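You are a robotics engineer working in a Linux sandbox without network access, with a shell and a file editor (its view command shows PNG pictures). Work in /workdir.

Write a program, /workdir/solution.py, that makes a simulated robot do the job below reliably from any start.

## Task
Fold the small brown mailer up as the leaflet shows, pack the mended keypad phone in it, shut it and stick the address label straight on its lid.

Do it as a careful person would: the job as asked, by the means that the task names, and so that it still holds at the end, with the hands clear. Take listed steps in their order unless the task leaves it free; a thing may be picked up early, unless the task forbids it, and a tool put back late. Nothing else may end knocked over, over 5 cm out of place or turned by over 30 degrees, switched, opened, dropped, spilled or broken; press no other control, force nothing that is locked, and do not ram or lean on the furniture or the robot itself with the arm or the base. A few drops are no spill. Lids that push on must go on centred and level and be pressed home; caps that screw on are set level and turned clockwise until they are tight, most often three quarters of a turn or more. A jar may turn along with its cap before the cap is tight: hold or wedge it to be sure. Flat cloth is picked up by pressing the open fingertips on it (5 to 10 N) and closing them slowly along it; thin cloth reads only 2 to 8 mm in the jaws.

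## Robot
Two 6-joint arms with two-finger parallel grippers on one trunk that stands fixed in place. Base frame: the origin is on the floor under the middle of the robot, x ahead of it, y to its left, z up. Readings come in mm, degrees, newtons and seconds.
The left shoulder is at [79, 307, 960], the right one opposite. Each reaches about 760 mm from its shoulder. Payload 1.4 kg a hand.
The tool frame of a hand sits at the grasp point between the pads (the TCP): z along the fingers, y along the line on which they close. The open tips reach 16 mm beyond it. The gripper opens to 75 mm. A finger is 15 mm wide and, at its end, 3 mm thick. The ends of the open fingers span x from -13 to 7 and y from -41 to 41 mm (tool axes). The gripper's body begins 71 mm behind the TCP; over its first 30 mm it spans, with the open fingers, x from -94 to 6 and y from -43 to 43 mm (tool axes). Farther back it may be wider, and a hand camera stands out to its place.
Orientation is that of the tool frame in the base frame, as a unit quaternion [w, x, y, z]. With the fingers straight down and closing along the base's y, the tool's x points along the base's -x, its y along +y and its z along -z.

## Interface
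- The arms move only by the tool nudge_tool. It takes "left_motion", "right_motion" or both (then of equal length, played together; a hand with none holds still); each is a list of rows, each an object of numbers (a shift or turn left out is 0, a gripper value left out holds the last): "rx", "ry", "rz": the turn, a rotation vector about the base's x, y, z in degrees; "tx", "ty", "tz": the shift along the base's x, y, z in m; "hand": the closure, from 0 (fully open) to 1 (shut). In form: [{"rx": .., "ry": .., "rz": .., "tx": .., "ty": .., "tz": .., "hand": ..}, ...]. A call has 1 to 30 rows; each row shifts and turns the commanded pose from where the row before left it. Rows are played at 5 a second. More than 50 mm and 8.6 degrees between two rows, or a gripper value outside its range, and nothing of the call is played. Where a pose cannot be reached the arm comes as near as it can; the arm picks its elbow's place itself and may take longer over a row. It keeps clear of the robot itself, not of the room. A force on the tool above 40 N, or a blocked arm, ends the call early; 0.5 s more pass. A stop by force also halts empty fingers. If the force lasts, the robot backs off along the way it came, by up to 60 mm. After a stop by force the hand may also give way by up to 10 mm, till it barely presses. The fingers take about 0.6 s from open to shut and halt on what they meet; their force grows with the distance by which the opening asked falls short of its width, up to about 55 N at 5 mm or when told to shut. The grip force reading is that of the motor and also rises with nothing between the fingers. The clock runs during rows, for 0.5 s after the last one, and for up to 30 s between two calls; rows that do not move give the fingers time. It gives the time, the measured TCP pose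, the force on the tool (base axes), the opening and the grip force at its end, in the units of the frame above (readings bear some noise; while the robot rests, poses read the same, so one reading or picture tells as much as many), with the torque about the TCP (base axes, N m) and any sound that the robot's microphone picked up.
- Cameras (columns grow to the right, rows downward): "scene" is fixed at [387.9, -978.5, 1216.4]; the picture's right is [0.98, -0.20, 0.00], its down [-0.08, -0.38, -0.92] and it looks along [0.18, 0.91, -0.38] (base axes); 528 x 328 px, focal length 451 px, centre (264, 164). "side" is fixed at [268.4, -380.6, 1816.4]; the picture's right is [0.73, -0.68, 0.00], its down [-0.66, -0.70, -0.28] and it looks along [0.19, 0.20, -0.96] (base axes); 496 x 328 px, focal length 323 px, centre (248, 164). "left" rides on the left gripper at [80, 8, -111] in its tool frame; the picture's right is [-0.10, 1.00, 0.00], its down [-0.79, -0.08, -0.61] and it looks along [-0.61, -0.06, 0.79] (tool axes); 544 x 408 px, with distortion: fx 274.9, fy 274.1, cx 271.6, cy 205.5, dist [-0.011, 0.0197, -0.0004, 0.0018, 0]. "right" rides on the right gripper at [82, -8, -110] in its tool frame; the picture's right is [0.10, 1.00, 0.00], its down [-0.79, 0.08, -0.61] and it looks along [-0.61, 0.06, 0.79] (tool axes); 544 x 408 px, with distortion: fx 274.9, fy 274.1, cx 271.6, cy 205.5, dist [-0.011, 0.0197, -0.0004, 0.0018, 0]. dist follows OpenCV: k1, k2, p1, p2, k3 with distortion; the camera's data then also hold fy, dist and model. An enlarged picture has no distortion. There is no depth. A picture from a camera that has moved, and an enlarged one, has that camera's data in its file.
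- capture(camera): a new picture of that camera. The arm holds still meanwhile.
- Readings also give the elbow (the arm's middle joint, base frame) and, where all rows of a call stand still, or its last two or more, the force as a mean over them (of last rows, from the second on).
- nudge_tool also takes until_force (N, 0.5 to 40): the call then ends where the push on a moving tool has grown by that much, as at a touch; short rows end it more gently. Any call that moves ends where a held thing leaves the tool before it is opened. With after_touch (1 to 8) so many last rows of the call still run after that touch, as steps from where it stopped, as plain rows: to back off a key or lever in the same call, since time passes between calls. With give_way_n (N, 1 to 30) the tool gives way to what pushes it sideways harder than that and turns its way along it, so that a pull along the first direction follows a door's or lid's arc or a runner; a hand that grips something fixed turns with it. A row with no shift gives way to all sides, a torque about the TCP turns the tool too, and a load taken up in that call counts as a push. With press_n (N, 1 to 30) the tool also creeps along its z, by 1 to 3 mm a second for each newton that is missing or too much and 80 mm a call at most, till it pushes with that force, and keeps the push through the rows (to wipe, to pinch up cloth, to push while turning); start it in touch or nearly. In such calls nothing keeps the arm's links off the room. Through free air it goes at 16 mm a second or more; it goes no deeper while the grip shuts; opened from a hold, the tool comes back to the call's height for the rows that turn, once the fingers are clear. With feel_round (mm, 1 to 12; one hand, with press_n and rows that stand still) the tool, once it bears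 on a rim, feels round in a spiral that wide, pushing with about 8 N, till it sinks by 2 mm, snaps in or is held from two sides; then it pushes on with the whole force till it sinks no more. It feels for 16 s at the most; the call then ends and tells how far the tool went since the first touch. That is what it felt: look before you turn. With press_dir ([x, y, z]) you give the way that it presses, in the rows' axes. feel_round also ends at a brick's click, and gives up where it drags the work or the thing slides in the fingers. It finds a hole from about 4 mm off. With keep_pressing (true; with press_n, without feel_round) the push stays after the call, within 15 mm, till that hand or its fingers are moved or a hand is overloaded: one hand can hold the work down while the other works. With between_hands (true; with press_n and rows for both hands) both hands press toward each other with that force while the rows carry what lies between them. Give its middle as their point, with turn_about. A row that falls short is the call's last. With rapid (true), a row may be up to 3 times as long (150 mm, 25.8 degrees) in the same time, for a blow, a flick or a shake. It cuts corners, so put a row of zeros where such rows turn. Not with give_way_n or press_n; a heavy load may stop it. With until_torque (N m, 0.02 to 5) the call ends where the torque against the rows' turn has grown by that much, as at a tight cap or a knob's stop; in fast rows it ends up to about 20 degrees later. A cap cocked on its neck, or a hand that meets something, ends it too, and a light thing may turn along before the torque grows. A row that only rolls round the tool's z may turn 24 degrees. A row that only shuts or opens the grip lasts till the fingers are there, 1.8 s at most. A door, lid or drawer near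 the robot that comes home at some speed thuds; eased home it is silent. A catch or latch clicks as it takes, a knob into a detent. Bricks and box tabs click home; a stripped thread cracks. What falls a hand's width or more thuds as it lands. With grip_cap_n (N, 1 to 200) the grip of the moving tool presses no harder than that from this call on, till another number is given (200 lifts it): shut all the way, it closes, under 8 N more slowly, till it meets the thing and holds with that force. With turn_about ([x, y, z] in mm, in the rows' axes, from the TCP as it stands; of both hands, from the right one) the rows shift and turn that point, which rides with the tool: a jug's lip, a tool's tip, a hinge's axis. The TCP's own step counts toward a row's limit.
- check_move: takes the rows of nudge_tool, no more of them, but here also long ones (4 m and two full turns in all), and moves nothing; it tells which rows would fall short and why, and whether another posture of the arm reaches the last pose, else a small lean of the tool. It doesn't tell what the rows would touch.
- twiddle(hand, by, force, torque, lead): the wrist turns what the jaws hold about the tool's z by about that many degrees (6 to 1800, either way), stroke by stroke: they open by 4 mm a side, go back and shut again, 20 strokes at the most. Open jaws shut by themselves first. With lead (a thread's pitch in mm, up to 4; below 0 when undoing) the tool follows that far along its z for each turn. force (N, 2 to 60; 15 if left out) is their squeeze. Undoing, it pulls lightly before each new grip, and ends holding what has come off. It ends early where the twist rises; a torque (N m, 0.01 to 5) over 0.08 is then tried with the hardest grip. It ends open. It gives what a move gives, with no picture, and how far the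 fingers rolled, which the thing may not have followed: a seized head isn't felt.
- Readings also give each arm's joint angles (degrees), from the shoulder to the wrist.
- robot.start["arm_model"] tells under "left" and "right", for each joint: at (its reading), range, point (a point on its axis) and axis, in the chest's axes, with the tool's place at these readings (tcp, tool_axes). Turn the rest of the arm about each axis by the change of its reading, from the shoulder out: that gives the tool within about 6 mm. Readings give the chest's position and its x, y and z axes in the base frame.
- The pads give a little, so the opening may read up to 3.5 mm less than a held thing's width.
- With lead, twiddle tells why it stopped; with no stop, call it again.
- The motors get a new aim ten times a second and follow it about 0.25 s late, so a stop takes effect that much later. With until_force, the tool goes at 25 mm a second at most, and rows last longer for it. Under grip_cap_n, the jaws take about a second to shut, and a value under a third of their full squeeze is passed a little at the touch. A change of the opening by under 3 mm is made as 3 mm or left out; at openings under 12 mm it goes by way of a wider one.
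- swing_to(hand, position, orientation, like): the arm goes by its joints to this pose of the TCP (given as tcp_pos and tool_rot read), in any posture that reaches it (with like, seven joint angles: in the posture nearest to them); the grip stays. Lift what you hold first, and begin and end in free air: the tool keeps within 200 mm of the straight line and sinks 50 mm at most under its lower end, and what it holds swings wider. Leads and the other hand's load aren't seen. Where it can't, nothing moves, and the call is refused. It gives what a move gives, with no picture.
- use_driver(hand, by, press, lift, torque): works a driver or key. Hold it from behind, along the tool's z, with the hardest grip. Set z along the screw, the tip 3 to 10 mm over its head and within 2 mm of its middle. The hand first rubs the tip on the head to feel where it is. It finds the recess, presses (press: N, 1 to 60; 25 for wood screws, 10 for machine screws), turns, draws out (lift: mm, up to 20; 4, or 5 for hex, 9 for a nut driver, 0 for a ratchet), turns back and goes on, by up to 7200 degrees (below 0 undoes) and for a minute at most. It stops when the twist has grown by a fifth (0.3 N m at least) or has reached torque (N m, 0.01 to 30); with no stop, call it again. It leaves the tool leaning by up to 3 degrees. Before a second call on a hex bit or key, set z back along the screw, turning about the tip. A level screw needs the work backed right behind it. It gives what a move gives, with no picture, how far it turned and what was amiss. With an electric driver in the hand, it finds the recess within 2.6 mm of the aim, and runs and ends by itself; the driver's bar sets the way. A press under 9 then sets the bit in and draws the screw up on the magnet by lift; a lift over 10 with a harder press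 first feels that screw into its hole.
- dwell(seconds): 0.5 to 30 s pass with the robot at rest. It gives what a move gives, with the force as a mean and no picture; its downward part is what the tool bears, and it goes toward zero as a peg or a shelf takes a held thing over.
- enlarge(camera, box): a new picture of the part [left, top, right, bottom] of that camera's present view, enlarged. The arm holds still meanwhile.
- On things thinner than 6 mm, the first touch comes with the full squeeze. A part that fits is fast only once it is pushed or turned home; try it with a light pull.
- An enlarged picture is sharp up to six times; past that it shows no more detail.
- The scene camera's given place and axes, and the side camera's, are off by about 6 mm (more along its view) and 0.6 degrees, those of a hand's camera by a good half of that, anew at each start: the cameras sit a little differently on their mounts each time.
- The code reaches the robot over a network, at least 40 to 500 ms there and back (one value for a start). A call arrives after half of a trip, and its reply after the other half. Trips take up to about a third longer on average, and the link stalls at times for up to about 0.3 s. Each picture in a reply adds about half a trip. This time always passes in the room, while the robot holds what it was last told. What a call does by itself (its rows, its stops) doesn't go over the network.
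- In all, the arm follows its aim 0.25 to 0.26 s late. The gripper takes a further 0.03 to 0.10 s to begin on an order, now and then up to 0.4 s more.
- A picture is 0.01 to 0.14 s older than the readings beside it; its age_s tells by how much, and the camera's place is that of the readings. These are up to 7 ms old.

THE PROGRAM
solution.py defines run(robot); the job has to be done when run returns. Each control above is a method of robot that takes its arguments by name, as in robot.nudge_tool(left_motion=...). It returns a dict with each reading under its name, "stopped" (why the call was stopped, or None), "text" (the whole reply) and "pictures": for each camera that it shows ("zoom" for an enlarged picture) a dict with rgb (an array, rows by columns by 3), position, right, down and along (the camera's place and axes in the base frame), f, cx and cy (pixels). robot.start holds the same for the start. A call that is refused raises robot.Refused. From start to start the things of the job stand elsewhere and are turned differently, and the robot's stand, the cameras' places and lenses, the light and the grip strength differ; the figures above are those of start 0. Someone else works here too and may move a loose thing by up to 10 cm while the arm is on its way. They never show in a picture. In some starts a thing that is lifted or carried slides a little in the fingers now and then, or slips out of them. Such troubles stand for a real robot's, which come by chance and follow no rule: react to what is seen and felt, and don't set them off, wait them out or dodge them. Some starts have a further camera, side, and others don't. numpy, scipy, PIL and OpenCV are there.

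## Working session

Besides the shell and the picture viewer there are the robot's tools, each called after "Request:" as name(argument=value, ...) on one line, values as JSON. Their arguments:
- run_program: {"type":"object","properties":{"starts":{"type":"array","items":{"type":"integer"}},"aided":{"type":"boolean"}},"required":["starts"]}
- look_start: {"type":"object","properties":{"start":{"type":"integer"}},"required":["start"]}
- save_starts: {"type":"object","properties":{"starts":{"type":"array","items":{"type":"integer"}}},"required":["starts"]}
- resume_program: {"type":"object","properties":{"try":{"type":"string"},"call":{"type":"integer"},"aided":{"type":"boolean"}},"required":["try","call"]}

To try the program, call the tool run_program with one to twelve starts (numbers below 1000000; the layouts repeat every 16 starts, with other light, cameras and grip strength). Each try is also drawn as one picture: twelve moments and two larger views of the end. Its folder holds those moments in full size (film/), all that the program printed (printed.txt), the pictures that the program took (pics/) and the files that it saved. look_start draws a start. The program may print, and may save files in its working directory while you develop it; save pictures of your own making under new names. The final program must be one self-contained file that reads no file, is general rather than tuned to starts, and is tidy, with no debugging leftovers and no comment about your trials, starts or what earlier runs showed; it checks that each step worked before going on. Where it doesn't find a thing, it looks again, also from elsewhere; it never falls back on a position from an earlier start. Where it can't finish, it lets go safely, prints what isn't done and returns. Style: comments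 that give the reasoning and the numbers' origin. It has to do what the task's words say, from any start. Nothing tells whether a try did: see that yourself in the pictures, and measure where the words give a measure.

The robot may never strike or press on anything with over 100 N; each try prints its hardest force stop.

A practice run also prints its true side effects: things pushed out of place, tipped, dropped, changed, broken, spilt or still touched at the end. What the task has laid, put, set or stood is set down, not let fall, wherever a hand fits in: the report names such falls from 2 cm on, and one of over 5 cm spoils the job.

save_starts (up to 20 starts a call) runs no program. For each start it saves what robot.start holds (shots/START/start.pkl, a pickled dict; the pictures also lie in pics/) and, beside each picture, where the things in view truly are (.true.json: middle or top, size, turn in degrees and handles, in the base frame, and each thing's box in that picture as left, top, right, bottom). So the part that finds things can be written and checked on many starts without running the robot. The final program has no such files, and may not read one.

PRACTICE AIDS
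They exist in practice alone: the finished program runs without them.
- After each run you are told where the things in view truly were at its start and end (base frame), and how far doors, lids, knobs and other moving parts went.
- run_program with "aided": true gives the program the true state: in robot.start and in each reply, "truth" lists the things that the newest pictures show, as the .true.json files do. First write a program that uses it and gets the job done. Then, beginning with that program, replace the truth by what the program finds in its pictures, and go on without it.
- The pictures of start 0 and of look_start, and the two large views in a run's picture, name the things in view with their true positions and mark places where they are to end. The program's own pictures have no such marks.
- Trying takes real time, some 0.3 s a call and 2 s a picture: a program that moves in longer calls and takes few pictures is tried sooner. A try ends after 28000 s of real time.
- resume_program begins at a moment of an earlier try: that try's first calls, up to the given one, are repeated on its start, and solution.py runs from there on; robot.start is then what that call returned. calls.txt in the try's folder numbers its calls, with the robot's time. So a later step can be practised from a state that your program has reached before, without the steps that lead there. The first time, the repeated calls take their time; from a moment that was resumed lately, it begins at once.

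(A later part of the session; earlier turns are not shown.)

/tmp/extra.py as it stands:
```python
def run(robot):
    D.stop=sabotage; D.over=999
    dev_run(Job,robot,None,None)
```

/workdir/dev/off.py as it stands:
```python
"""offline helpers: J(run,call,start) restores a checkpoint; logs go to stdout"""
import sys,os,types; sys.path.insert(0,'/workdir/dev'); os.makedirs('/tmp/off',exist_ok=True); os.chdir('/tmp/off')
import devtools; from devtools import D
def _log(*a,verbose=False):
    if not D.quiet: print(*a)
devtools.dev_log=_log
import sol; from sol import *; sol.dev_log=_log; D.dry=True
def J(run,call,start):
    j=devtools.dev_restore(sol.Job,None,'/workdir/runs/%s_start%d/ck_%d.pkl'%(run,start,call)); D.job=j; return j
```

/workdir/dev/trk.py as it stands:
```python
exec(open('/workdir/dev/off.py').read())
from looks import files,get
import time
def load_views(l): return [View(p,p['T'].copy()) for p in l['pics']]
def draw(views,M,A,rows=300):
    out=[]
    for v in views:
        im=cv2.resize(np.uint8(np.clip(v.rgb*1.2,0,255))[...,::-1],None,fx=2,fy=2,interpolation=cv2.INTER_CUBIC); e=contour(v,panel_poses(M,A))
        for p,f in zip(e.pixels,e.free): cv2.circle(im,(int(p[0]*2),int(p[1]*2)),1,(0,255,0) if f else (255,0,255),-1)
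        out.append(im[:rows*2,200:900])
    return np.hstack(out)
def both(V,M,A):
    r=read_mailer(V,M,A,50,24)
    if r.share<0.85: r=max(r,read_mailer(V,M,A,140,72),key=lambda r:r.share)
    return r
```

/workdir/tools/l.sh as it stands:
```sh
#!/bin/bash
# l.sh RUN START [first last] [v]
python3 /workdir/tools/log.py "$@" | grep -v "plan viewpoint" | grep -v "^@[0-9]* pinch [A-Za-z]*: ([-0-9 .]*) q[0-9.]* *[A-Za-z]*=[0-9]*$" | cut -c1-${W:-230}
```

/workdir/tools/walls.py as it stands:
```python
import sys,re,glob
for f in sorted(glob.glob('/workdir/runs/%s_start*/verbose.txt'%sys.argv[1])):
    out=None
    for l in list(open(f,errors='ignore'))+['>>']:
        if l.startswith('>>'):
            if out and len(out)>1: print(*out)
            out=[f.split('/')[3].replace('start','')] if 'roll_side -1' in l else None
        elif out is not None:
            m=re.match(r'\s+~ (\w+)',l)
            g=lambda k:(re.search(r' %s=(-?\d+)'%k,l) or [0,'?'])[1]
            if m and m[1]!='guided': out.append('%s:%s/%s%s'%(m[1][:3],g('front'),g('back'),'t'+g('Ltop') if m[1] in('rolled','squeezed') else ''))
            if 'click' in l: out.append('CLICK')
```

```bash
cd /workdir; W=260 tools/l.sh 082 19 195 295 v; echo; W=170 tools/l.sh 082 34 | grep -n -E "limit|FAILED|END"; W=170 tools/l.sh 082 23 | grep -n -E "limit|FAILED|END"; W=170 tools/l.sh 082 28 | grep -n -E "limit|FAILED|END"; grep -h "eased" runs/082_start*/verbose.txt | head -30
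```

```text
@202 pinch front:
  plan pinch right [0] reach 12 bench 20 trunk 46
  plan carry_phone left [5 6 0] trunk 0 bench 26 reach 31
  plan pinch right [0] reach 12 bench 20 trunk 46
  closed 64.0 [0.2 64.6 -0.2]
  tilted 48.7 48.9
  => (378 -3 -91.) front=14
  phone seen [1 1 -0.2]
@215 pinch front:
  plan pinch right [0] reach 11 bench 20 front 24
  plan carry_phone left [5 6 0] trunk 0 front 24 bench 26
  plan pinch right [0] reach 11 bench 20 front 24
  closed 58.6 [-0.4 62.1 -0.3] !limit at 40 N;
  FAILED stopped in row 8 (right hand): the force on the tool passed its limit at 40 N (the readings are from after the stop); the commanded pose is now the measured one
  => (389 -2 -90.) 
  phone seen [4.6 3.4 -0.2]
  phone found [231.6 189.2 -89.9]
@247 pinch front:
  plan pinch right [2] reach 10 bench 20 front 24
  plan carry_phone left [5 6 0] trunk 0 front 24 bench 26
  plan pinch right [2] reach 10 bench 20 front 24
  closed 64.7 [2.3 65 -0.4] !limit at 40 N;
  FAILED stopped in row 9 (right hand): the force on the tool passed its limit at 40 N (the readings are from after the stop); the commanded pose is now the measured one
  => (399 -1 -90.) 
  phone seen [1.5 2.5 -0.2]
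  phone found [230.7 187.7 -89.9]
@279 pinch front:
  plan pinch right [4] reach 10 bench 20 front 23
  plan pinch right [0] reach 10 bench 20 front 23
  plan pinch right [11] reach 10 bench 20 front 22
  plan pinch right [30] reach -1 bench 16 front 19
  plan pinch right [30] reach -2 bench 16 front 19
  plan pinch right [0] bench 20 front 23 reach 28
  plan pinch right [18] reach 10 bench 18 front 21
  plan pinch right [5] reach 9 bench 20 front 23
  plan pinch right [0] reach 20 bench 20 front 23
  plan pinch right [24] reach 10 bench 17 front 21
  plan pinch right [30] reach -48 bench 16 front 19
  plan pinch right [0] bench 20 reach 21 front 23
  plan pinch right [0] bench 20 front 23 trunk 38
  plan pinch right [3] reach 10 bench 20 front 23
  plan pinch right [0] bench 20 front 23 trunk 34
  plan carry_phone left [5 6 0] trunk 0 front 24 bench 26
  plan pinch right [4] reach 10 bench 20 front 23
  closed 63.8 [1 64.7 -0.2]
  tilted 48.1 47.0
  => (402 -1 -90.) front=24
  phone seen [-1 2.9 -0.1]
@292 lift_front:
  plan __init__ right [20 32 90 40 5 90] front 18 Rfear 19 bench 23
  plan plan_hold left [17 25 41 120 0] other arm 10 bench 18 reach 25
  plan __init__ right [20 32 90 40 5 90] trunk 10 front 18 Rfear 19
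  plan plan_hold left [30 23 37 117 0] other arm 10 bench 19 Lin 32
  plan __init__ right [20 32 90 40 5 90] trunk 10 front 18 Rfear 19
  plan plan_hold left [25 24 40 112 0] other arm 10 bench 18 Lin 19
  plan __init__ right [20 32 90 40 5 90] front 18 Rfear 18 bench 23
  plan plan_hold left [28 22 38 116 0] other arm 10 bench 19 Lin 28
  plan __init__ right [20 32 90 40 5 90] Rfear 16 front 16 bench 23
  plan plan_hold left [21 24 41 115 0] other arm 10 bench 18 Lin 26
  plan __init__ right [10 32 90 40 5 90] trunk 0 front 18 Rfear 19
  plan plan_hold left [23 23 41 123 0] other arm 10 bench 17 reach 29
  plan __init__ right [20 32 90 40 5 90] trunk 10 front 18 Rfear 20
  plan plan_hold left [28 25 38 112 0] other arm 10 reach 15 bench 19
  plan __init__ right [20 32 90 40 5 90] Rfear 16 front 16 trunk 17
  plan plan_hold left [21 24 41 115 0] other arm 10 bench 18 Lin 26
  plan __init__ right [30 32 90 40 5 90] trunk 5 front 18 bench 21
  plan plan_hold left [30 22 38 105 0] other arm 10 Lin 11 reach 14
  plan __init__ right [30 32 90 40 5 90] trunk 4 front 18 Rfear 19
  plan plan_hold left [22 20 39 118 0] other arm 10 bench 19 Lin 30
  plan __init__ right [20 32 90 40 5 90] Rfear 16 front 16 bench 23
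  plan plan_hold left [21 24 41 115 0] other arm 10 bench 18 Lin 26
  plan __init__ right [23 32 90 40 5 90] trunk -24 front 18 Rfear 20
  plan __init__ right [10 32 90 40 5 90] trunk -19 Rfear 18 front 18
  plan __init__ right [27 32 90 40 5 90] trunk -22 front 17 Rfear 20
  plan __init__ right [28 32 90 39 5 90] trunk 10 Rfear 16 front 17
  plan plan_hold left [22 19 40 117 0] other arm 10 bench 18 Lin 26
  plan carry_phone left [5 6 0] trunk 0 front 24 bench 26
  plan __init__ right [20 32 90 40 5 90] front 18 Rfear 19 bench 23
  plan plan_hold left [17 25 41 120 0] other arm 10 bench 18 reach 25
  follow 37.5>34.4(1.2N e2 p2) 51.5>45.8(2.3N e4 p2) 65.5>61.6(3.7N e2 p1) 79.5>82(4.8N e-2 p1) 85>84.3(4.8N e0 p1)
  => (403 -1 -90.) front=41
  phone seen [-1.3 0.5 0.3]

36:@776 flatten_wing -1: plan left bench -171; plan left reach -243; FAILED no room for the left hand (bench); (411 15 -85.) Lbear=11 <Lbear=11(90!)> <Lout=78(90!)> <Ltop=89
38:@804 flatten_wing -1: plan left bench -171; plan left reach -243; FAILED no room for the left hand (bench); (411 18 -86.) Ltop=91 <Lbear=83(90!)> <Lout=79(90!)> <Ltop=91(
39:@811 flatten_wing -1: plan left bench -171; plan left reach -243; FAILED no room for the left hand (bench); (411 18 -86.)  <Lbear=83(90!)> <Lout=79(90!)> <Ltop=92(79!)> <
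40:@818 roll_side -1: !limit at 42 N; FAILED stopped in row 2 (left hand): the force on the tool passed its limit at 42 N (the readings are from aft; (415 11 -86.) Lout=89 R
2:@61 pinch Lin: station [362.2 53.2 57.2] inf -> ((0.6), ([390, 10, -88])) 1; move phone [545 310 0]; FAILED the phone is not in the hand; (363 53 57.)  phone found [603.8
14:@238 prop_back: !limit at 40 N; (394 13 -80.) Lin=25 back=37 front=31
  eased [-0.7 -0.2  1.1]
   ~ eased #547 [402.   2. -91.] Lbear=90 Lfear=90 Lin=81 Lout=90 Ltop=82 Lwing=-4 Rbear=84 Rfear=84 back=85
  eased [ 0.8 -0.3 -1.1]
   ~ eased #498 [407.  11. -87.] Lbear=91 Lfear=90 Lin=128 Lout=90 Ltop=32 Rbear=85 Rfear=97 Rwing=3 back=90
  eased [1.  0.2 1.1]
   ~ eased #371 [405. -13. -95.] Lbear=90 Lfear=90 Lin=130 Lout=90 Ltop=27 Rbear=85 Rfear=89 back=88
  eased [ 0.4 -0.6 -0.1]
   ~ eased #366 [404. -12. -90.] Lbear=90 Lfear=90 Lin=125 Lout=90 Ltop=34 Rbear=78 Rfear=87 back=81 front=79
  eased [-0.8  0.7  1. ]
   ~ eased #386 [402. -12. -89.] Lbear=90 Lfear=90 Lin=116 Lout=90 Ltop=55 Rbear=78 Rfear=87 back=81 front=82
  eased [2.6 2.3 3. ]
   ~ eased #403 [403. -15. -92.] Lbear=90 Lfear=90 Lin=113 Lout=90 Ltop=60 Rbear=78 Rfear=87 back=81 front=83
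  eased [ 0.2  0.5 -0.4]
   ~ eased #451 [414.  64. -82.] Lbear=90 Lfear=90 Lin=126 Lout=90 Ltop=29 Rbear=81 Rfear=83 back=80 front=78
  eased [-0.5  0.1  1.2]
   ~ eased #469 [413.  60. -82.] Lbear=90 Lfear=90 Lin=114 Lout=90 Ltop=56 Rbear=81 Rfear=83 back=82 front=82
  eased [-0.1  0.2  2.2]
   ~ eased #486 [413.  62. -85.] Lbear=89 Lfear=89 Lin=112 Lout=90 Ltop=58 Rbear=81 Rfear=83 back=82 front=82
  eased [ 0.5 -0.6 -0.5]
   ~ eased #533 [400.  69. -85.] Lbear=90 Lfear=90 Lin=119 Lout=90 Ltop=48 Lwing=5 Rbear=81 Rfear=82 back=80
  eased [-0.2 -0.7 -0.9]
   ~ eased #549 [400.  62. -85.] Lbear=89 Lfear=89 Lin=111 Lout=90 Ltop=58 Rbear=81 Rfear=82 back=82 front=82
  eased [0.3 0.3 1.9]
   ~ eased #566 [396.  58. -85.] Lbear=90 Lfear=90 Lin=108 Lout=90 Ltop=71 Lwing=5 Rbear=81 Rfear=82 back=86
```

```bash
cd /workdir; python3 tools/walls.py 082; cat tools/go.sh tools/dry.sh; ls dev
```

```text
082_19 pre:82/92 pre:82/93 roc:86/92 roc:?/93 upr:?/92 eas:?/85 squ:?/83t72 CLICK rol:?/84t80
082_19 upr:?/? squ:?/?t82 rol:?/?t94 squ:?/?t94
082_19 upr:?/? squ:?/?t94
082_23 pre:86/93 roc:93/81 roc:81/93 upr:82/92 eas:?/90 squ:82/86t57 CLICK rol:83/86t79
082_28 pre:84/90 pre:82/93 pre:84/93 roc:92/88 roc:?/93 upr:?/92 eas:?/88 squ:?/88t56 CLICK rol:83/88t80
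082_32 pre:80/90 roc:90/83 roc:?/93 upr:?/92 eas:79/81 squ:80/81t56 rol:82/82t68 eas:82/81 squ:82/81t60 rol:83/83t77 eas:83/81 squ:83/82t62 CLICK rol:83/83t80
082_34 pre:82/86 roc:92/79 roc:?/93 upr:?/92 eas:78/80 squ:80/80t56 rol:82/82t68 eas:82/82 squ:82/82t59 rol:82/82t75 eas:82/82 squ:?/82t60 rol:?/83t76
082_34 pre:?/91 roc:?/81 roc:?/93 upr:?/91 eas:?/80 squ:81/81t57 rol:82/82t72 eas:82/82 squ:82/82t62 rol:83/83t79 CLICK eas:?/86 squ:?/82t71 CLICK rol:?/83t81
082_34 upr:?/?
#!/bin/bash
# go.sh 'setup code' [ck tuple] [first]
cd /workdir; printf 'def run(robot):\n    %s\n    dev_run(Job,robot,%s,%s)\n' "${1:-pass}" "${2:-None}" "${3:-None}" > /tmp/extra.py; python3 tools/build.py /tmp/extra.py
#!/bin/bash
for S in "$@"; do ( mkdir -p /workdir/runs/dry_start$S; cd /workdir/runs/dry_start$S; python3 /workdir/dev/fake.py $S 2>&1 | tail -4 ) & [ $(jobs -r | wc -l) -ge 2 ] && wait -n; done; wait
for S in "$@"; do echo "S$S: $(grep -c '>>' /workdir/runs/dry_start$S/log.txt) steps, last $(grep '>>' /workdir/runs/dry_start$S/log.txt | tail -1)"; python3 /workdir/tools/log.py dry $S | grep 'station\|FAIL\|route' | sed 's/@0 //; s/plan [a-zA-Z_ ]*-[0-9]*;//g' | cut -c1-150 | head -${N:-8}; done
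__pycache__
base.py
blank.py
card.py
data.py
devtools.py
ex.py
fake.py
geo.py
job.py
looks.py
off.py
old_solution.py
plan.py
probe_fit.py
rig.py
sol.py
steps.py
trk.py
trk_eval.py
trk_show.py
```

```bash
cd /workdir; cat dev/trk_show.py dev/trk_eval.py dev/looks.py | head -120; ls runs/082_start19 | grep -v ck_ | tail -30 | tr '\n' ' '; W=170 tools/l.sh 082 34 | tail -9
```

```text
exec(open('/workdir/dev/trk.py').read())
rows=[]; k=float(os.environ.get('K',1.2))
for n in sys.argv[1:]:
    l=get(files(n)[0]); V=load_views(l); r=both(V,*l['prior']); refine(V,r.M,r.angles,r.angles,(3,2)); out=[]
    for v in V:
        im=cv2.resize(np.uint8(np.clip(v.rgb*1.2,0,255))[...,::-1],None,fx=k,fy=k,interpolation=cv2.INTER_CUBIC); e=contour(v,panel_poses(r.M,r.angles))
        if os.environ.get('H'): im[cv2.resize(v.hidden,im.shape[1::-1])>0.5,2]=120
        for p,f in zip(e.pixels,e.free): cv2.circle(im,(int(p[0]*k),int(p[1]*k)),1,(0,255,0) if f else (255,0,255),-1)
        c=(e.pixels.min(0)+e.pixels.max(0))/2*k; x,y=int(np.clip(c[0]-280,0,im.shape[1]-560)),max(0,int(c[1]-230)); o=np.zeros((400,560,3),np.uint8); cut=im[y:y+400,x:x+560]; o[:len(cut)]=cut; out.append(o)
    rows.append(np.hstack(out)); print(n,round(r.share,2),state_text(r.angles))
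cv2.imwrite('/workdir/view/a.png',np.vstack(rows))
"""trk_eval.py pattern [stride]: tracker errors against the truth"""
exec(open('/workdir/dev/trk.py').read())
from multiprocessing import Pool
cv2.setNumThreads(1)
def one(f):
    l=get(f); V=load_views(l); t=time.process_time(); M,A,q=both(V,*l["prior"])
    e={k:A[k]-l['A'][k] for k in l['seen'] if k in A}
    for s in 'LR':
        ks=[s+n for n in('out','top','in')]
        if all(k in e for k in ks): e[s+'flap']=sum(e[k] for k in ks)
    return os.path.basename(f)[:-4],l['step'],xy_yaw(inv(l['M'])@M),e,q,time.process_time()-t,A,l['A'],xy_yaw(inv(l['M'])@l['prior'][0])
if __name__=='__main__':
    F=[f for p in sys.argv[1].split(',') for f in files(p)][::int(sys.argv[2]) if len(sys.argv)>2 else 1]
    with Pool(2) as P: R=P.map(one,F,4)
    import pickle; pickle.dump(R,open('/tmp/trk.pkl','wb'))
    E=np.array([r[2] for r in R]); print(len(R),'cpu %.1f'%np.mean([r[5] for r in R]),'M err median',np.median(E,0).round(2),'p90',np.percentile(np.abs(E),90,0).round(2),'share p5/50',np.percentile([r[4] for r in R],[5,50]).round(2).tolist())
    print(' '.join('%s %.1f/%.1f'%(k,np.median(v),np.percentile(np.abs(v),90)) for k in CREASES+['Lflap','Rflap'] for v in [[r[3][k] for r in R if k in r[3] and abs(r[7].get(k,9))>3]] if v))
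    bad=[r for r in R if np.abs(r[2]).max()>4.5 or max(map(abs,r[3].values()),default=0)>11]; print(len(bad),'bad')
    for r in bad[:int(os.environ.get('N',25))]: print(r[0].replace('start',''),r[1],np.round(r[2]).astype(int),'q%.2f'%r[4],' '.join('%s=%d(%d)'%(k,r[6][k],r[7][k]) for k,v in r[3].items() if abs(v)>11 and k in r[6]),'' if np.abs(r[8]).max()<25 else 'moved %s'%np.round(r[8]))
"""cache of all dumped looks: list of dict(run,call,pics,prior,truth,seen)"""
import glob,pickle,os,re,numpy as np
def build():
    from devtools import dumps
    os.makedirs('/workdir/looks',exist_ok=True)
    for d in sorted(glob.glob('/workdir/runs/0[7-9][0-9]_start*')+glob.glob('/workdir/runs/1[0-9][0-9]_start*')):
        name=os.path.basename(d)
        if name<'071' or name.startswith('075') or not os.path.exists(d+'/dump.pkl') or glob.glob('/workdir/looks/%s_*'%name): continue
        steps=[(int(l.split('@')[1]),l[3:].split('@')[0].strip()) for l in open(d+'/log.txt') if l.startswith('>>')]
        for tag,call,a,truth in dumps(d):
            if tag!='look': continue
            views,prior,(M,A,seen)=a[:3]
            step=[s for c,s in steps if c<call][-1:] or ['']
            pickle.dump(dict(run=name,call=call,step=step[0],pics=views,prior=prior,M=M,A=A,seen=seen,zoom=a[3],truth=truth,G=a[4]),open('/workdir/looks/%s_%04d.pkl'%(name,call),'wb'))
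def files(pattern='*'): return sorted(glob.glob('/workdir/looks/%s.pkl'%pattern))
def get(f): return pickle.load(open(f,'rb'))
if __name__=='__main__': build(); print(len(files()))
calls.txt dump.pkl film film.png log.txt pics printed.txt solution.py verbose.txt @712 fold_wing -1: (402 18 -87.) Lwing=83 <Rwing=80(85!)>
@729 fold_tuck: (405 18 -87.) lid=-4 tuck=56 <Rwing=82(87!)>
@746 shut_lid: (411 15 -85.) Lbear=88 Lfear=88 Lin=104 Lout=78 Ltop=88 Rout=93 front=90 lid=86 tuck=90 <Lout=78(90!)> <Ltop=88(79!)> <Lwing=81(89!)> <Rwing=82(89!)>
@776 flatten_wing -1: plan left bench -171; plan left reach -243; FAILED no room for the left hand (bench); (411 15 -85.) Lbear=11 <Lbear=11(90!)> <Lout=78(90!)> <Ltop=89
@783 fold_ear -1 back: plan left Ltop -10; plan plan_hold right lid -10; (411 17 -85.) Lbear=84 Lin=100 Rout=87 <Lbear=84(90!)> <Lout=78(90!)> <Ltop=89(79!)> <Lwing=81(89
@804 flatten_wing -1: plan left bench -171; plan left reach -243; FAILED no room for the left hand (bench); (411 18 -86.) Ltop=91 <Lbear=83(90!)> <Lout=79(90!)> <Ltop=91(
@811 flatten_wing -1: plan left bench -171; plan left reach -243; FAILED no room for the left hand (bench); (411 18 -86.)  <Lbear=83(90!)> <Lout=79(90!)> <Ltop=92(79!)> <
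@818 roll_side -1: !limit at 42 N; FAILED stopped in row 2 (left hand): the force on the tool passed its limit at 42 N (the readings are from aft; (415 11 -86.) Lout=89 R
@854 stick_label: close-up [-0.7 0.6 1.2 0 0 0.5]; route left other arm -13; in hand [8 -4.3 -0 1.5 -0.9 -7.5] 0.89; (415 14 -86.) Rout=90 <Lwing=81(89!)> <Rwing=82(89!)>
```

```bash
cd /workdir/dev; python3 looks.py; ls ../looks | grep 082_start19 | tail -8 | tr '\n' ' '; ls ../looks | grep 082_start34 | tail -9 | tr '\n' ' '; cat trk.py
```

```text
1033
082_start19_0719.pkl 082_start19_0751.pkl 082_start19_0756.pkl 082_start19_0761.pkl 082_start19_0768.pkl 082_start19_0823.pkl 082_start19_0858.pkl 082_start19_0897.pkl 082_start34_0728.pkl 082_start34_0745.pkl 082_start34_0775.pkl 082_start34_0782.pkl 082_start34_0803.pkl 082_start34_0810.pkl 082_start34_0817.pkl 082_start34_0853.pkl 082_start34_0890.pkl exec(open('/workdir/dev/off.py').read())
from looks import files,get
import time
def load_views(l): return [View(p,p['T'].copy()) for p in l['pics']]
def draw(views,M,A,rows=300):
    out=[]
    for v in views:
        im=cv2.resize(np.uint8(np.clip(v.rgb*1.2,0,255))[...,::-1],None,fx=2,fy=2,interpolation=cv2.INTER_CUBIC); e=contour(v,panel_poses(M,A))
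        for p,f in zip(e.pixels,e.free): cv2.circle(im,(int(p[0]*2),int(p[1]*2)),1,(0,255,0) if f else (255,0,255),-1)
        out.append(im[:rows*2,200:900])
    return np.hstack(out)
def both(V,M,A):
    r=read_mailer(V,M,A,50,24)
    if r.share<0.85: r=max(r,read_mailer(V,M,A,140,72),key=lambda r:r.share)
    return r
```

```bash
cd /workdir; K=1.8 python3 dev/trk_show.py 082_start19_0751 082_start34_0775
```

```text
082_start19_0751 0.97 Lbear=88 Lfear=87 Lin=104 Lout=78 Ltop=88 Lwing=83 Rbear=88 Rfear=88 Rin=99 Rout=91 Rtop=80 Rwing=81 back=91 front=90 lid=86 tuck=90
082_start34_0775 0.93 Lbear=88 Lfear=88 Lin=104 Lout=78 Ltop=88 Lwing=81 Rbear=88 Rfear=88 Rin=99 Rout=93 Rtop=80 Rwing=82 back=91 front=90 lid=86 tuck=90
```

View /workdir/view/a.png

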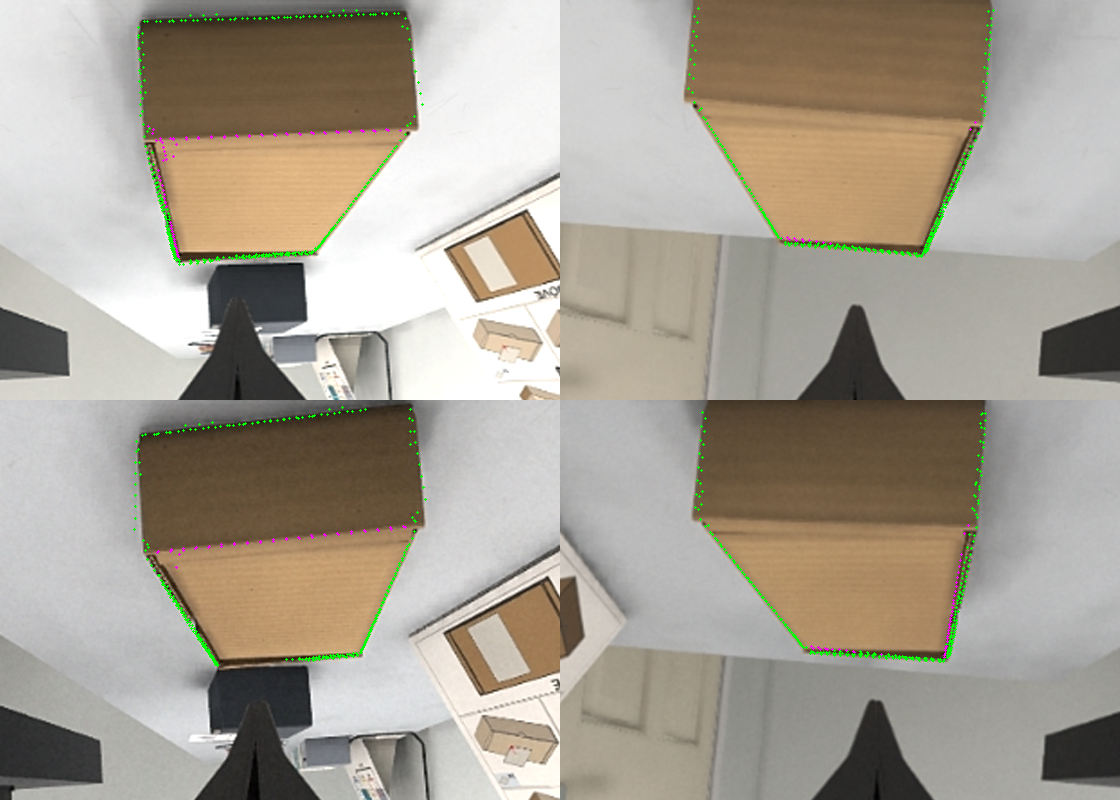

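```bash
cd /workdir; for s in 19 23 28 32 34; do echo == $s; grep -n -B3 -A4 "eased \[" runs/082_start$s/verbose.txt | head -8 | cut -c1-210; done; grep -n "def dev_peek" -A28 dev/devtools.py
```

```text
== 19
605-  guide 3.0:F0,0 e2,-0 w1 | 3.5:F1,-0 e-1,-6 w-0 | 4.0:F2,-1 e-2,-8 w-1 | 5.0:F2,-2 e-2,-9 w-0 | 5.5:F3,-3 e-2,-11 w-1 | 5.5:F4,-4 e-2,-10 w-1 | 5.5:F4,-5 e-2,-10 w-1 | 6.0:F4,-6 e-2,-9 w-1 | 6.0:F4,-6 e-2,
606-   ~ guided #541 [402.   2. -91.] Lbear=90 Lfear=90 Lin=57 Lout=90 Ltop=57 Lwing=-4 Rbear=88 Rfear=84 Rwing=-9 back=92 lid=-7
607-   ~ upright #543 [402.   2. -91.] Lbear=90 Lfear=90 Lin=81 Lout=90 Ltop=82 Lwing=-4 Rbear=89 Rfear=84 Rwing=-9 back=92 lid=-7
608:  eased [-0.7 -0.2  1.1]
609-   ~ eased #547 [402.   2. -91.] Lbear=90 Lfear=90 Lin=81 Lout=90 Ltop=82 Lwing=-4 Rbear=84 Rfear=84 back=85
610-  squeezed 12.4 [-79.2   8.1  24.8]
611-   ~ squeezed #554 [406.  -5. -91.] Lbear=93 Lfear=93 Lin=99 Lout=91 Ltop=72 Lwing=-4 Rbear=84 Rfear=84 back=83
612-  roll 6 5.0 700 12.6 [-77.5   7.5  23.9]
== 23
406-  guide 3.0:F1,0 e2,-3 w1 | 3.5:F2,-1 e-2,-7 w-0 | 4.0:F2,-2 e-3,-9 w2 | 5.0:F3,-3 e-1,-8 w0 | 5.5:F4,-4 e-1,-8 w-1 | 6.0:F4,-5 e-1,-8 w-1 | 6.0:F5,-6 e-1,-8 w-1 | 6.0:F5,-6 e-1,-8 w-1
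407-   ~ guided #493 [407.  11. -87.] Lbear=90 Lfear=90 Lin=111 Lout=90 Ltop=9 Lwing=-5 Rbear=93 Rfear=97 Rwing=3 back=92 front=81
408-   ~ upright #495 [407.  11. -87.] Lbear=91 Lfear=90 Lin=130 Lout=90 Ltop=27 Lwing=-4 Rbear=93 Rfear=97 Rwing=3 back=92 front=82
409:  eased [ 0.8 -0.3 -1.1]
410-   ~ eased #498 [407.  11. -87.] Lbear=91 Lfear=90 Lin=128 Lout=90 Ltop=32 Rbear=85 Rfear=97 Rwing=3 back=90
411-  squeezed 8.2 [-83.4   6.5  16.5]
412-   ~ squeezed #503 [409.   5. -88.] Lbear=90 Lfear=90 Lin=122 Lout=91 Ltop=57 Rbear=85 Rfear=97 Rwing=3 back=86 front=82
413-  roll 6 4.8 700 9.6 [-84.    7.5  18. ]
== 28
230-  guide 3.0:F-0,1 e5,-2 w0 | 3.5:F1,1 e5,-6 w-1 | 4.0:F2,-0 e-3,-12 w2 | 4.0:F3,-1 e-4,-12 w2 | 4.0:F3,-2 e-4,-10 w2 | 5.0:F3,-3 e-2,-9 w0 | 5.5:F4,-5 e-1,-11 w-1 | 5.5:F5,-6 e-3,-11 w-1 | 5.5:F4,-6 e-3,-10
231-   ~ guided #365 [405. -13. -95.] Lbear=90 Lfear=90 Lin=102 Lout=90 Ltop=16 Lwing=-4 Rbear=92 Rfear=89 back=92 lid=-4
232-   ~ upright #367 [405. -13. -95.] Lbear=90 Lfear=90 Lin=130 Lout=90 Ltop=26 Rbear=92 Rfear=89 back=92 lid=-6
233:  eased [1.  0.2 1.1]
234-   ~ eased #371 [405. -13. -95.] Lbear=90 Lfear=90 Lin=130 Lout=90 Ltop=27 Rbear=85 Rfear=89 back=88
235-  squeezed 8.1 [-88.3   7.6  13.6]
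236-   ~ squeezed #376 [410. -14. -94.] Lbear=90 Lfear=90 Lin=123 Lout=91 Ltop=56 Rbear=85 Rfear=89 back=88
237-  roll 6 3.3 700 9.1 [-86.4   7.3  13.5]
== 32
519-  guide 3.0:F0,0 e2,-2 w1 | 3.5:F1,-0 e-1,-5 w-0 | 4.0:F2,-1 e-4,-9 w-1 | 5.0:F2,-2 e-3,-7 w-1 | 5.5:F2,-3 e-2,-9 w0 | 6.0:F3,-4 e-0,-6 w-0 | 6.0:F4,-5 e-0,-6 w-0 | 6.0:F4,-6 e-0,-6 w-0
520-   ~ guided #360 [404. -12. -90.] Lbear=90 Lfear=90 Lin=106 Lout=90 Ltop=17 Lwing=-5 Rbear=86 Rfear=87 back=92
521-   ~ upright #362 [404. -12. -90.] Lbear=90 Lfear=90 Lin=126 Lout=90 Ltop=31 Lwing=-4 Rbear=86 Rfear=87 back=92
522:  eased [ 0.4 -0.6 -0.1]
523-   ~ eased #366 [404. -12. -90.] Lbear=90 Lfear=90 Lin=125 Lout=90 Ltop=34 Rbear=78 Rfear=87 back=81 front=79
524-  squeezed 8.2 [-84.6  10.5  14.7]
525-   ~ squeezed #372 [411. -18. -90.] Lbear=90 Lfear=90 Lin=123 Lout=91 Ltop=56 Rbear=78 Rfear=87 back=81 front=80
526-  roll 6 4.5 700 9.2 [-82.4  14.1  15.3]
== 34
584-  guide 3.0:F0,0 e2,-4 w1 | 3.5:F1,-1 e-1,-7 w-0 | 4.0:F2,-2 e-1,-10 w2 | 5.0:F3,-3 e-1,-9 w-0 | 5.5:F4,-4 e-0,-11 w-1 | 5.5:F4,-5 e-1,-11 w-1 | 5.5:F5,-6 e-1,-10 w-1 | 6.0:F5,-6 e-1,-9 w0 | 6.0:F5,-6 e-1,-
585-   ~ guided #445 [413.  64. -82.] Lbear=90 Lfear=90 Lin=104 Lout=90 Ltop=11 Lwing=-4 Rbear=84 Rfear=83 back=92
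586-   ~ upright #447 [414.  64. -82.] Lbear=90 Lfear=90 Lin=125 Lout=90 Ltop=26 Lwing=-3 Rbear=86 Rfear=83 back=92
587:  eased [ 0.2  0.5 -0.4]
588-   ~ eased #451 [414.  64. -82.] Lbear=90 Lfear=90 Lin=126 Lout=90 Ltop=29 Rbear=81 Rfear=83 back=80 front=78
589-  squeezed 8.0 [-85.1  12.7  15.6]
590-   ~ squeezed #457 [421.  60. -82.] Lbear=90 Lfear=90 Lin=123 Lout=91 Ltop=56 Rbear=81 Rfear=83 back=80 front=80
591-  roll 6 4.3 700 9.1 [-84.8  13.7  16.6]
79:def dev_peek(job,tag):
80-    if not D.peek or D.dry: return
81-    fixed_cams(job); job.rig.call('enlarge',camera='scene',box=zoom_box(job,'scene',130)); m,A=true_state(1)
82-    dev_log('   ~',tag,'#%d'%D.calls,m,state_text(A))
83-def dev_look(job,views,r):
84-    M=r.M; e=np.array([M[0,3],M[1,3],np.degrees(np.arctan2(M[1,0],M[0,0]))]); m,A,zoom,err=None,{},{},''
85-    if not D.dry:
86-        fixed_cams(job); keep=job.M; job.M=M; zoom=dict(job.rig.call('enlarge',camera='scene',box=zoom_box(job,'scene',190,50))['pictures']['zoom']); job.M=keep
87-        m,A=true_state(3); T=M
88-        if m is not None:
89-            T=job.G@_level(*m); d=np.linalg.inv(T)@M; d=np.array([d[0,3],d[1,3],np.degrees(np.arctan2(d[1,0],d[0,0]))])
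90-            if np.abs(d).max()>3: err='MERR %s'%d.round()
91-        dev_dump('look',views,(job.M.copy(),dict(job.angles)),(T,{**r.angles,**{k:v for k,v in A.items() if k in r.angles}},list(A)),zoom,getattr(job,'G',None))
92-    hid=[s+n for s in 'LR' for n in('out','top','in','fear','bear') if r.angles[s+'out']>82 and r.angles[s+'top']+r.angles[s+'in']>165]
93-    off=lambda k: k in A and abs(r.angles[k]-A[k])>(4.5 if k not in hid else 20)
94-    dev_log('[%s]'%clock(),e.round(),'q%.2f'%r.share,err,' '.join('%s=%d%s'%(k,round(v),'(%d!)'%round(A[k]) if off(k) else '') for k,v in sorted(r.angles.items()) if off(k) or abs(v)>3.5 and (k not in hid or k[1:]=='out')))
95-def dev_run(Job,robot,ck=None,first=None):
96-    try:
97-        if ck: job=dev_restore(Job,robot,glob.glob('/workdir/runs/%s_start*/ck_%d.pkl'%ck[:2] if len(ck)<3 else '/workdir/runs/%s_start%d/ck_%d.pkl'%(ck[0],ck[2],ck[1]))[0])
98-        else: D.job=job=Job(robot); job.survey()
99-        D.job=job
100-        if first: first(job)
101-        job.finish()
102-    except StopRun: pass
103-    except Exception: dev_log(traceback.format_exc()[-900:])
104-    dev_log('END',clock()); D.job.report()
105-def again(n,*a,most=2):
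106-    "true when a step other than a pinch has been tried `most` times, or the mailer was slid 4 times for it"
107-    return (n!='pinch' and D.job.tries[n,a]>=most+(n=='raise_back')) or D.job.slides[n,a]>=4
```

```bash
cd /workdir; W=330 tools/l.sh 082 32 | tail -6; W=330 tools/l.sh 082 41 | head -8; grep -h misfits runs/08[0-2]_start*/log.txt | cut -c1-110; grep -n "def calibrate_arms" -A32 src/50_views.py; grep -n "^PHONE\|^TABLE\|^FEEDER\|^TRUNK" src/*.py; grep -n "def find_phone" -A22 src/55_things.py
```

```text
@294 fold_ear -1 front: plan carry_phone left reach -65; no place for the phone -44 10; (411 -12 -91.) Lfear=85 <MERR [ 1. -3. -0.]>
@312 lift_side -1: plan carry_phone left reach -65; no place for the phone -44 10; (410 -13 -90.) Lin=25 Lout=43
@336 roll_side -1: plan carry_phone left reach -65; no place for the phone -44 10; !left the tool; !click; (405 -12 -91.) Lout=90 back=87 front=87 Lin=0 Lbear=0 Lfear=0
@425 lift_side 1: plan carry_phone left reach -65; no place for the phone -39 5; (403 -12 -91.) Rin=23 Rout=43
@449 roll_side 1: plan carry_phone left reach -65; no place for the phone -38 5; !left the tool; !click; (404 -9 -91.) Rout=89 Rin=0 Rbear=0 Rfear=0
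@490 pack: plan carry_phone left reach -65; no place for the phone -40 6; FAILED no room for the left hand (reach); (403 -10 -91.)  FAILED the phone is not to be seen; Traceback (most recent call last):; File "/workdir/dev/devtools.py", line 101, in dev_run; job.finish(); ~~~~~~~~~~^^; File "solution.py", line 2566, in finish; s
 blank [470.4 127.6 -108 ] 0.63; blank [470.4 127.6 -108 ] 0.63; blank [470.4 127.6 -108 ] 0.61; bench 270.0 448.0 [690 101.4 -94 ] phone [402.2 360.8 28.7] label [373.3 -177.7 -95.2]; (432 128 -108.) 
@121 pinch Lin: station [432 128.1 -108.1] 28.0 -> ((8.0), ([410, 10, -88])) 14; way 0; (416 81 -102.)  (418 80 -102.) 
@140 pinch Lin: station [417.8 80.1 -102.1] 20.0 -> ((8.0), ([410, 10, -88])) 14; way 0; route right reach -12 close_views; FAILED the right arm does not reach; FAILED the right arm does not reach; FAILED the right arm does not reach; FAILED the right arm does not reach; FAILED the right arm does not reach; FAILED the right arm 
  misfits [0.8 0.9 0.2 1.2 0.6 0.8 0.5 0.5 1.2 0.5 0.7 0.6 1.  1.1]
  misfits [0.7 0.3 0.4 0.8 0.5 0.4 0.4 0.7 0.9 1.  0.4 0.3 0.6]
  misfits [0.7 0.5 0.7 0.3 0.8 0.6 0.5 0.5 0.8 0.4 0.4 0.2 0.4 0.3]
  misfits [0.5 0.3 1.8 1.1 1.6 0.4 0.7 1.5 1.3 0.5 0.3 0.6 1.1 0.7]
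  misfits [0.3 0.1 0.4 0.3 0.2 0.6 1.1 0.4 0.3 0.4 0.4]
  misfits [0.4 0.1 0.4 0.4 0.4 0.5 1.5 0.3 0.3 0.6 0.8]
  misfits [0.4 0.7 0.3 0.5 0.6 1.1 0.4 0.4 0.4 0.7 0.9 0.5]
  misfits [0.4 0.3 0.4 0.6 0.1 0.2 1.  1.  0.3 1.1 1.  0.8 0.5]
  misfits [0.3 0.6 0.5 0.3 0.4 0.1 0.5 0.6 0.7 1.1 0.5 0.6 0.6 0.3]
  misfits [1.2 0.5 0.8 0.7 0.5 0.7 1.2 0.7 0.5 1.4 0.7 0.7 0.1 1. ]
  misfits [0.4 0.8 0.9 0.4 0.4 0.6 0.6 0.3 1.  0.3 0.5 0.9 0.4 0.9]
  misfits [1.  0.3 1.6 0.7 1.2 0.5 0.6 1.9 1.5 0.5 0.7 0.7 0.9 0.7]
  misfits [0.5 0.5 0.2 0.2 0.3 0.4 0.6 0.4 0.8 0.5 0.3]
  misfits [0.3 0.4 0.6 1.1 0.2 0.4 1.6 0.3 0.3 0.6 1. ]
  misfits [0.5 0.9 0.3 0.4 0.2 0.7 0.5 0.2 0.3 0.3 0.9 0.3]
145:def calibrate_arms(arms, M, sightings):
146-    """Fits both arms' 18 numbers and the blank's pose to sightings (arm, joint angles, camera pose, information).
147-
148-    Gives the blank's pose, and each sighting's remaining misfit in mm.
149-    """
150-    spread = np.r_[30, 30, 10, np.tile([2] * 6 + [3] * 3 + [0.3] * 3 + [10, 10, 5, 1, 1, 1], 2)]  # of the priors
151-    prior = np.r_[0, 0, 0, UNCALIBRATED, UNCALIBRATED]
152-    first, x, start = {-1: 3, 1: 21}, prior.copy(), xy_yaw(M)
153-    for _ in range(5):
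154-        M, rows, values, misfits = level(*(start + x[:3])), [np.diag(1 / spread)], [(prior - x) / spread], []
155-        for side, arm in arms.items():
156-            arm.calibrate(x[first[side]:first[side] + 18])
157-        for arm, q, seen, information in sightings:
158-            T, J = arm.chain.jacobian(q + arm.zero)
159-            camera = arm.base @ T @ arm.mount
160-
161-            def at_camera(twists, origin):
162-                moved = twists[:3] + np.cross(twists[3:].T, camera[:3, 3] - origin).T
163-                return np.vstack([camera[:3, :3].T @ moved, camera[:3, :3].T @ twists[3:] * 200])
164-
165-            free, by_joints = np.diag([1, 1, 1, RAD, RAD, RAD]), at_camera(J, (arm.base @ T)[:3, 3]) * RAD
166-            slope = np.zeros((6, 39))
167-            slope[:, :3] = -at_camera(free[:, [0, 1, 5]], M[:3, 3])
168-            slope[:, first[arm.side]:first[arm.side] + 18] = np.hstack(
169-                [by_joints, np.diag([1, 1, 1] + [200 * RAD] * 3), at_camera(free, arm.chain.points[0])])
170-            error = diff(inv(camera) @ M @ seen, np.eye(4)) * (1, 1, 1, 200, 200, 200)
171-            # Edges are good to 0.6 pixels, and the joints to 0.05 degrees.
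172-            noise = np.linalg.inv(information) * 0.6 ** 2 + by_joints @ by_joints.T * 0.05 ** 2 + np.eye(6) * 0.01
173-            whiten = np.linalg.inv(np.linalg.cholesky(noise))
174-            whiten /= np.sqrt(1 + (whiten @ error) @ (whiten @ error) / 400)  # a stray sighting counts little
175-            rows.append(whiten @ slope)
176-            values.append(whiten @ error)
177-            misfits.append(np.linalg.norm(apply(M @ seen @ inv(arm.mount), TIP) - apply(arm.base @ T, TIP)))
src/10_geometry.py:22:TABLE = 740.0  # height of the bench, as the fixed cameras see it; the calibration refers both arms to it
src/10_geometry.py:23:TRUNK = 162.0  # the x of the robot's front
src/55_things.py:5:PHONE = np.array([112, 48, 17.0])
src/55_things.py:6:FEEDER = np.array([120, 118, 75.0])
51:def find_phone(views, floor=TABLE):
52-    """The pose of the middle of the phone's underside, or None. Fits a box with round corners to its silhouettes."""
53-    grid, patches, evidence = ground_grid((470, 0), (330, 520), floor + PHONE[2], 4), [], 0
54-    for view in views:
55-        patches.append(blue_patches(view))
56-        filled = cv2.drawContours(np.zeros_like(view.light), patches[-1], -1, 1.0, cv2.FILLED)
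57-        evidence = evidence + view.seen_from_above(filled - (1 - filled) * (1 - view.hidden), grid)
58-    rough, score = match_shape(np.clip(evidence, -1, 1), grid, rectangle(*PHONE[:2]), range(-90, 90, 6), 16)
59-    if score < 0.4:
60-        return None
61-    corners = np.vstack([rectangle(*(PHONE[:2] - cut)) for cut in ((0, 12), (3.5, 3.5), (12, 0))])
62-    corners = np.vstack([lifted(corners, 2), lifted(corners, PHONE[2] - 1)])
63-    directions, extents = np.array([(cos(a), sin(a)) for a in range(0, 360, 15)]), []
64-    for view, hulls in zip(views, patches):
65-        middle = view.project(rough[:3, 3]).tolist()
66-        for hull in (h[:, 0] + 0.5 for h in hulls if cv2.pointPolygonTest(h, middle, False) > 0):
67-            farthest = hull[(hull @ directions.T).argmax(0)]
68-            free = view.inside(farthest) & (view.sample(view.hidden, farthest + 4 * directions) < 0.1)
69-            extents.append((view, directions[free], (farthest * directions).sum(1)[free]))
70-    if sum(len(extent) for _, _, extent in extents) < 12:
71-        return None
72-
73-    def misfit(x):  # x[3] lets the blur of the pictures widen all silhouettes alike
```

```bash
cd /workdir; W=420 tools/l.sh 082 32 | head -5; grep -n "FAILED\|phone" runs/082_start32/log.txt | head -12 | cut -c1-200; grep -n "phone" runs/082_start23/log.txt | head -6 | cut -c1-200; cat tools/layouts.py | head -30; python3 tools/layouts.py 2>/dev/null | head -20
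```

```text
 blank [391.8 -102.4 -92 ] 0.78; bench 286.0 244.0 [754.2 -150.8 -82 ] phone [612.9 133.1 47.2] label [492.9 -433.9 -94.7]; (407 -113 -90.) 
@49 pinch Lin: station [407.1 -113.1 -90.4] 12.0 -> (0.0, ([410, 10, -88])) 1; plan carry_phone left reach -10; move phone [321 205 60]; FAILED the phone is not where it was; (407 -113 -90.)  phone found [710.5 135.3 46.7];
@66 pinch Lin: station [407.2 -112.9 -90.2] 12.0 -> (0.0, ([410, 10, -88])) 1; plan carry_phone left reach -65; no place for the phone -46 4; way 20; (418 -10 -88.) 
@81 pinch Lin: plan carry_phone left reach -65; no place for the phone -53 20; (417 -9 -89.) Lin=11
@94 pinch Lin: plan carry_phone left reach -65; no place for the phone -53 20; (418 -12 -89.) Lin=21
3:  bench 286.0 244.0 [ 754.2 -150.8  -82. ] phone [612.9 133.1  47.2] label [ 492.9 -433.9  -94.7]
7:  plan carry_phone left [38  6  0] reach -10 bench 19 trunk 46
8:  move phone [321. 205.  60.]
9:  FAILED the phone is not where it was
11:  phone found [710.5 135.3  46.7]
14:  plan carry_phone left [-28   6   0] reach -65 leaflet 7 bench 9
15:  plan carry_phone left [-28   0   0] reach -65 leaflet 7 bench 9
16:  plan carry_phone left [-28   0   0] reach -65 leaflet 7 bench 9
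17:  plan carry_phone left [-28   0   0] reach -65 leaflet 7 bench 9
18:  plan carry_phone left [38  0  0] reach -73 leaflet 13 bench 19
19:  no place for the phone -46 4
25:  plan carry_phone left [-28   6   0] reach -65 leaflet 7 bench 9
3:  bench 150.0 396.0 [674.  60. -90.] phone [555.9 282.9 -53. ] label [ 314.3 -274.9 -115.8]
7:  move phone [545. 310.   0.]
8:  FAILED the phone is not in the hand
10:  phone found [603.8 212.8 -52.9]
13:  move phone [545. 310.   0.]
14:  phone lies [-5.2 -0.6 -0.5]
import sys,json; sys.path.insert(0,'/workdir/dev')
from geo import *
from PIL import Image
tiles=[]
for S in range(16):
    st=pickle.load(open(f'shots/{S}/start.pkl','rb')); cam='side' if 'side' in st['pictures'] else 'scene'; c=st['pictures'][cam]
    k=2.5; xs=np.arange(900,150,-k); ys=np.arange(500,-500,-k); P=np.stack(np.broadcast_arrays(xs[:,None],ys[None],742.),-1)
    uv,z=project(c,campose(c),P); im=cv2.remap(c['rgb'],uv[...,0].astype('f4'),uv[...,1].astype('f4'),cv2.INTER_LINEAR)
    px=lambda p:(int((500-p[1])/k),int((900-p[0])/k))
    for x in (300,400,500,600,700): cv2.line(im,px((x,500)),px((x,470)),(255,0,0),1)
    M=pose(rot([0,0,1],-90),[380,0,743]); cv2.polylines(im,[np.array([px(p) for p in app(M,np.c_[OUT,0*OUT[:,0]])])],True,(0,255,0),1)
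    cv2.putText(im,f'{S} {cam}',(5,20),0,.6,(255,255,0),2); tiles.append(im)
Image.fromarray(np.vstack([np.hstack(tiles[4*i:4*i+4]) for i in range(4)])).save('view/a.png')
```

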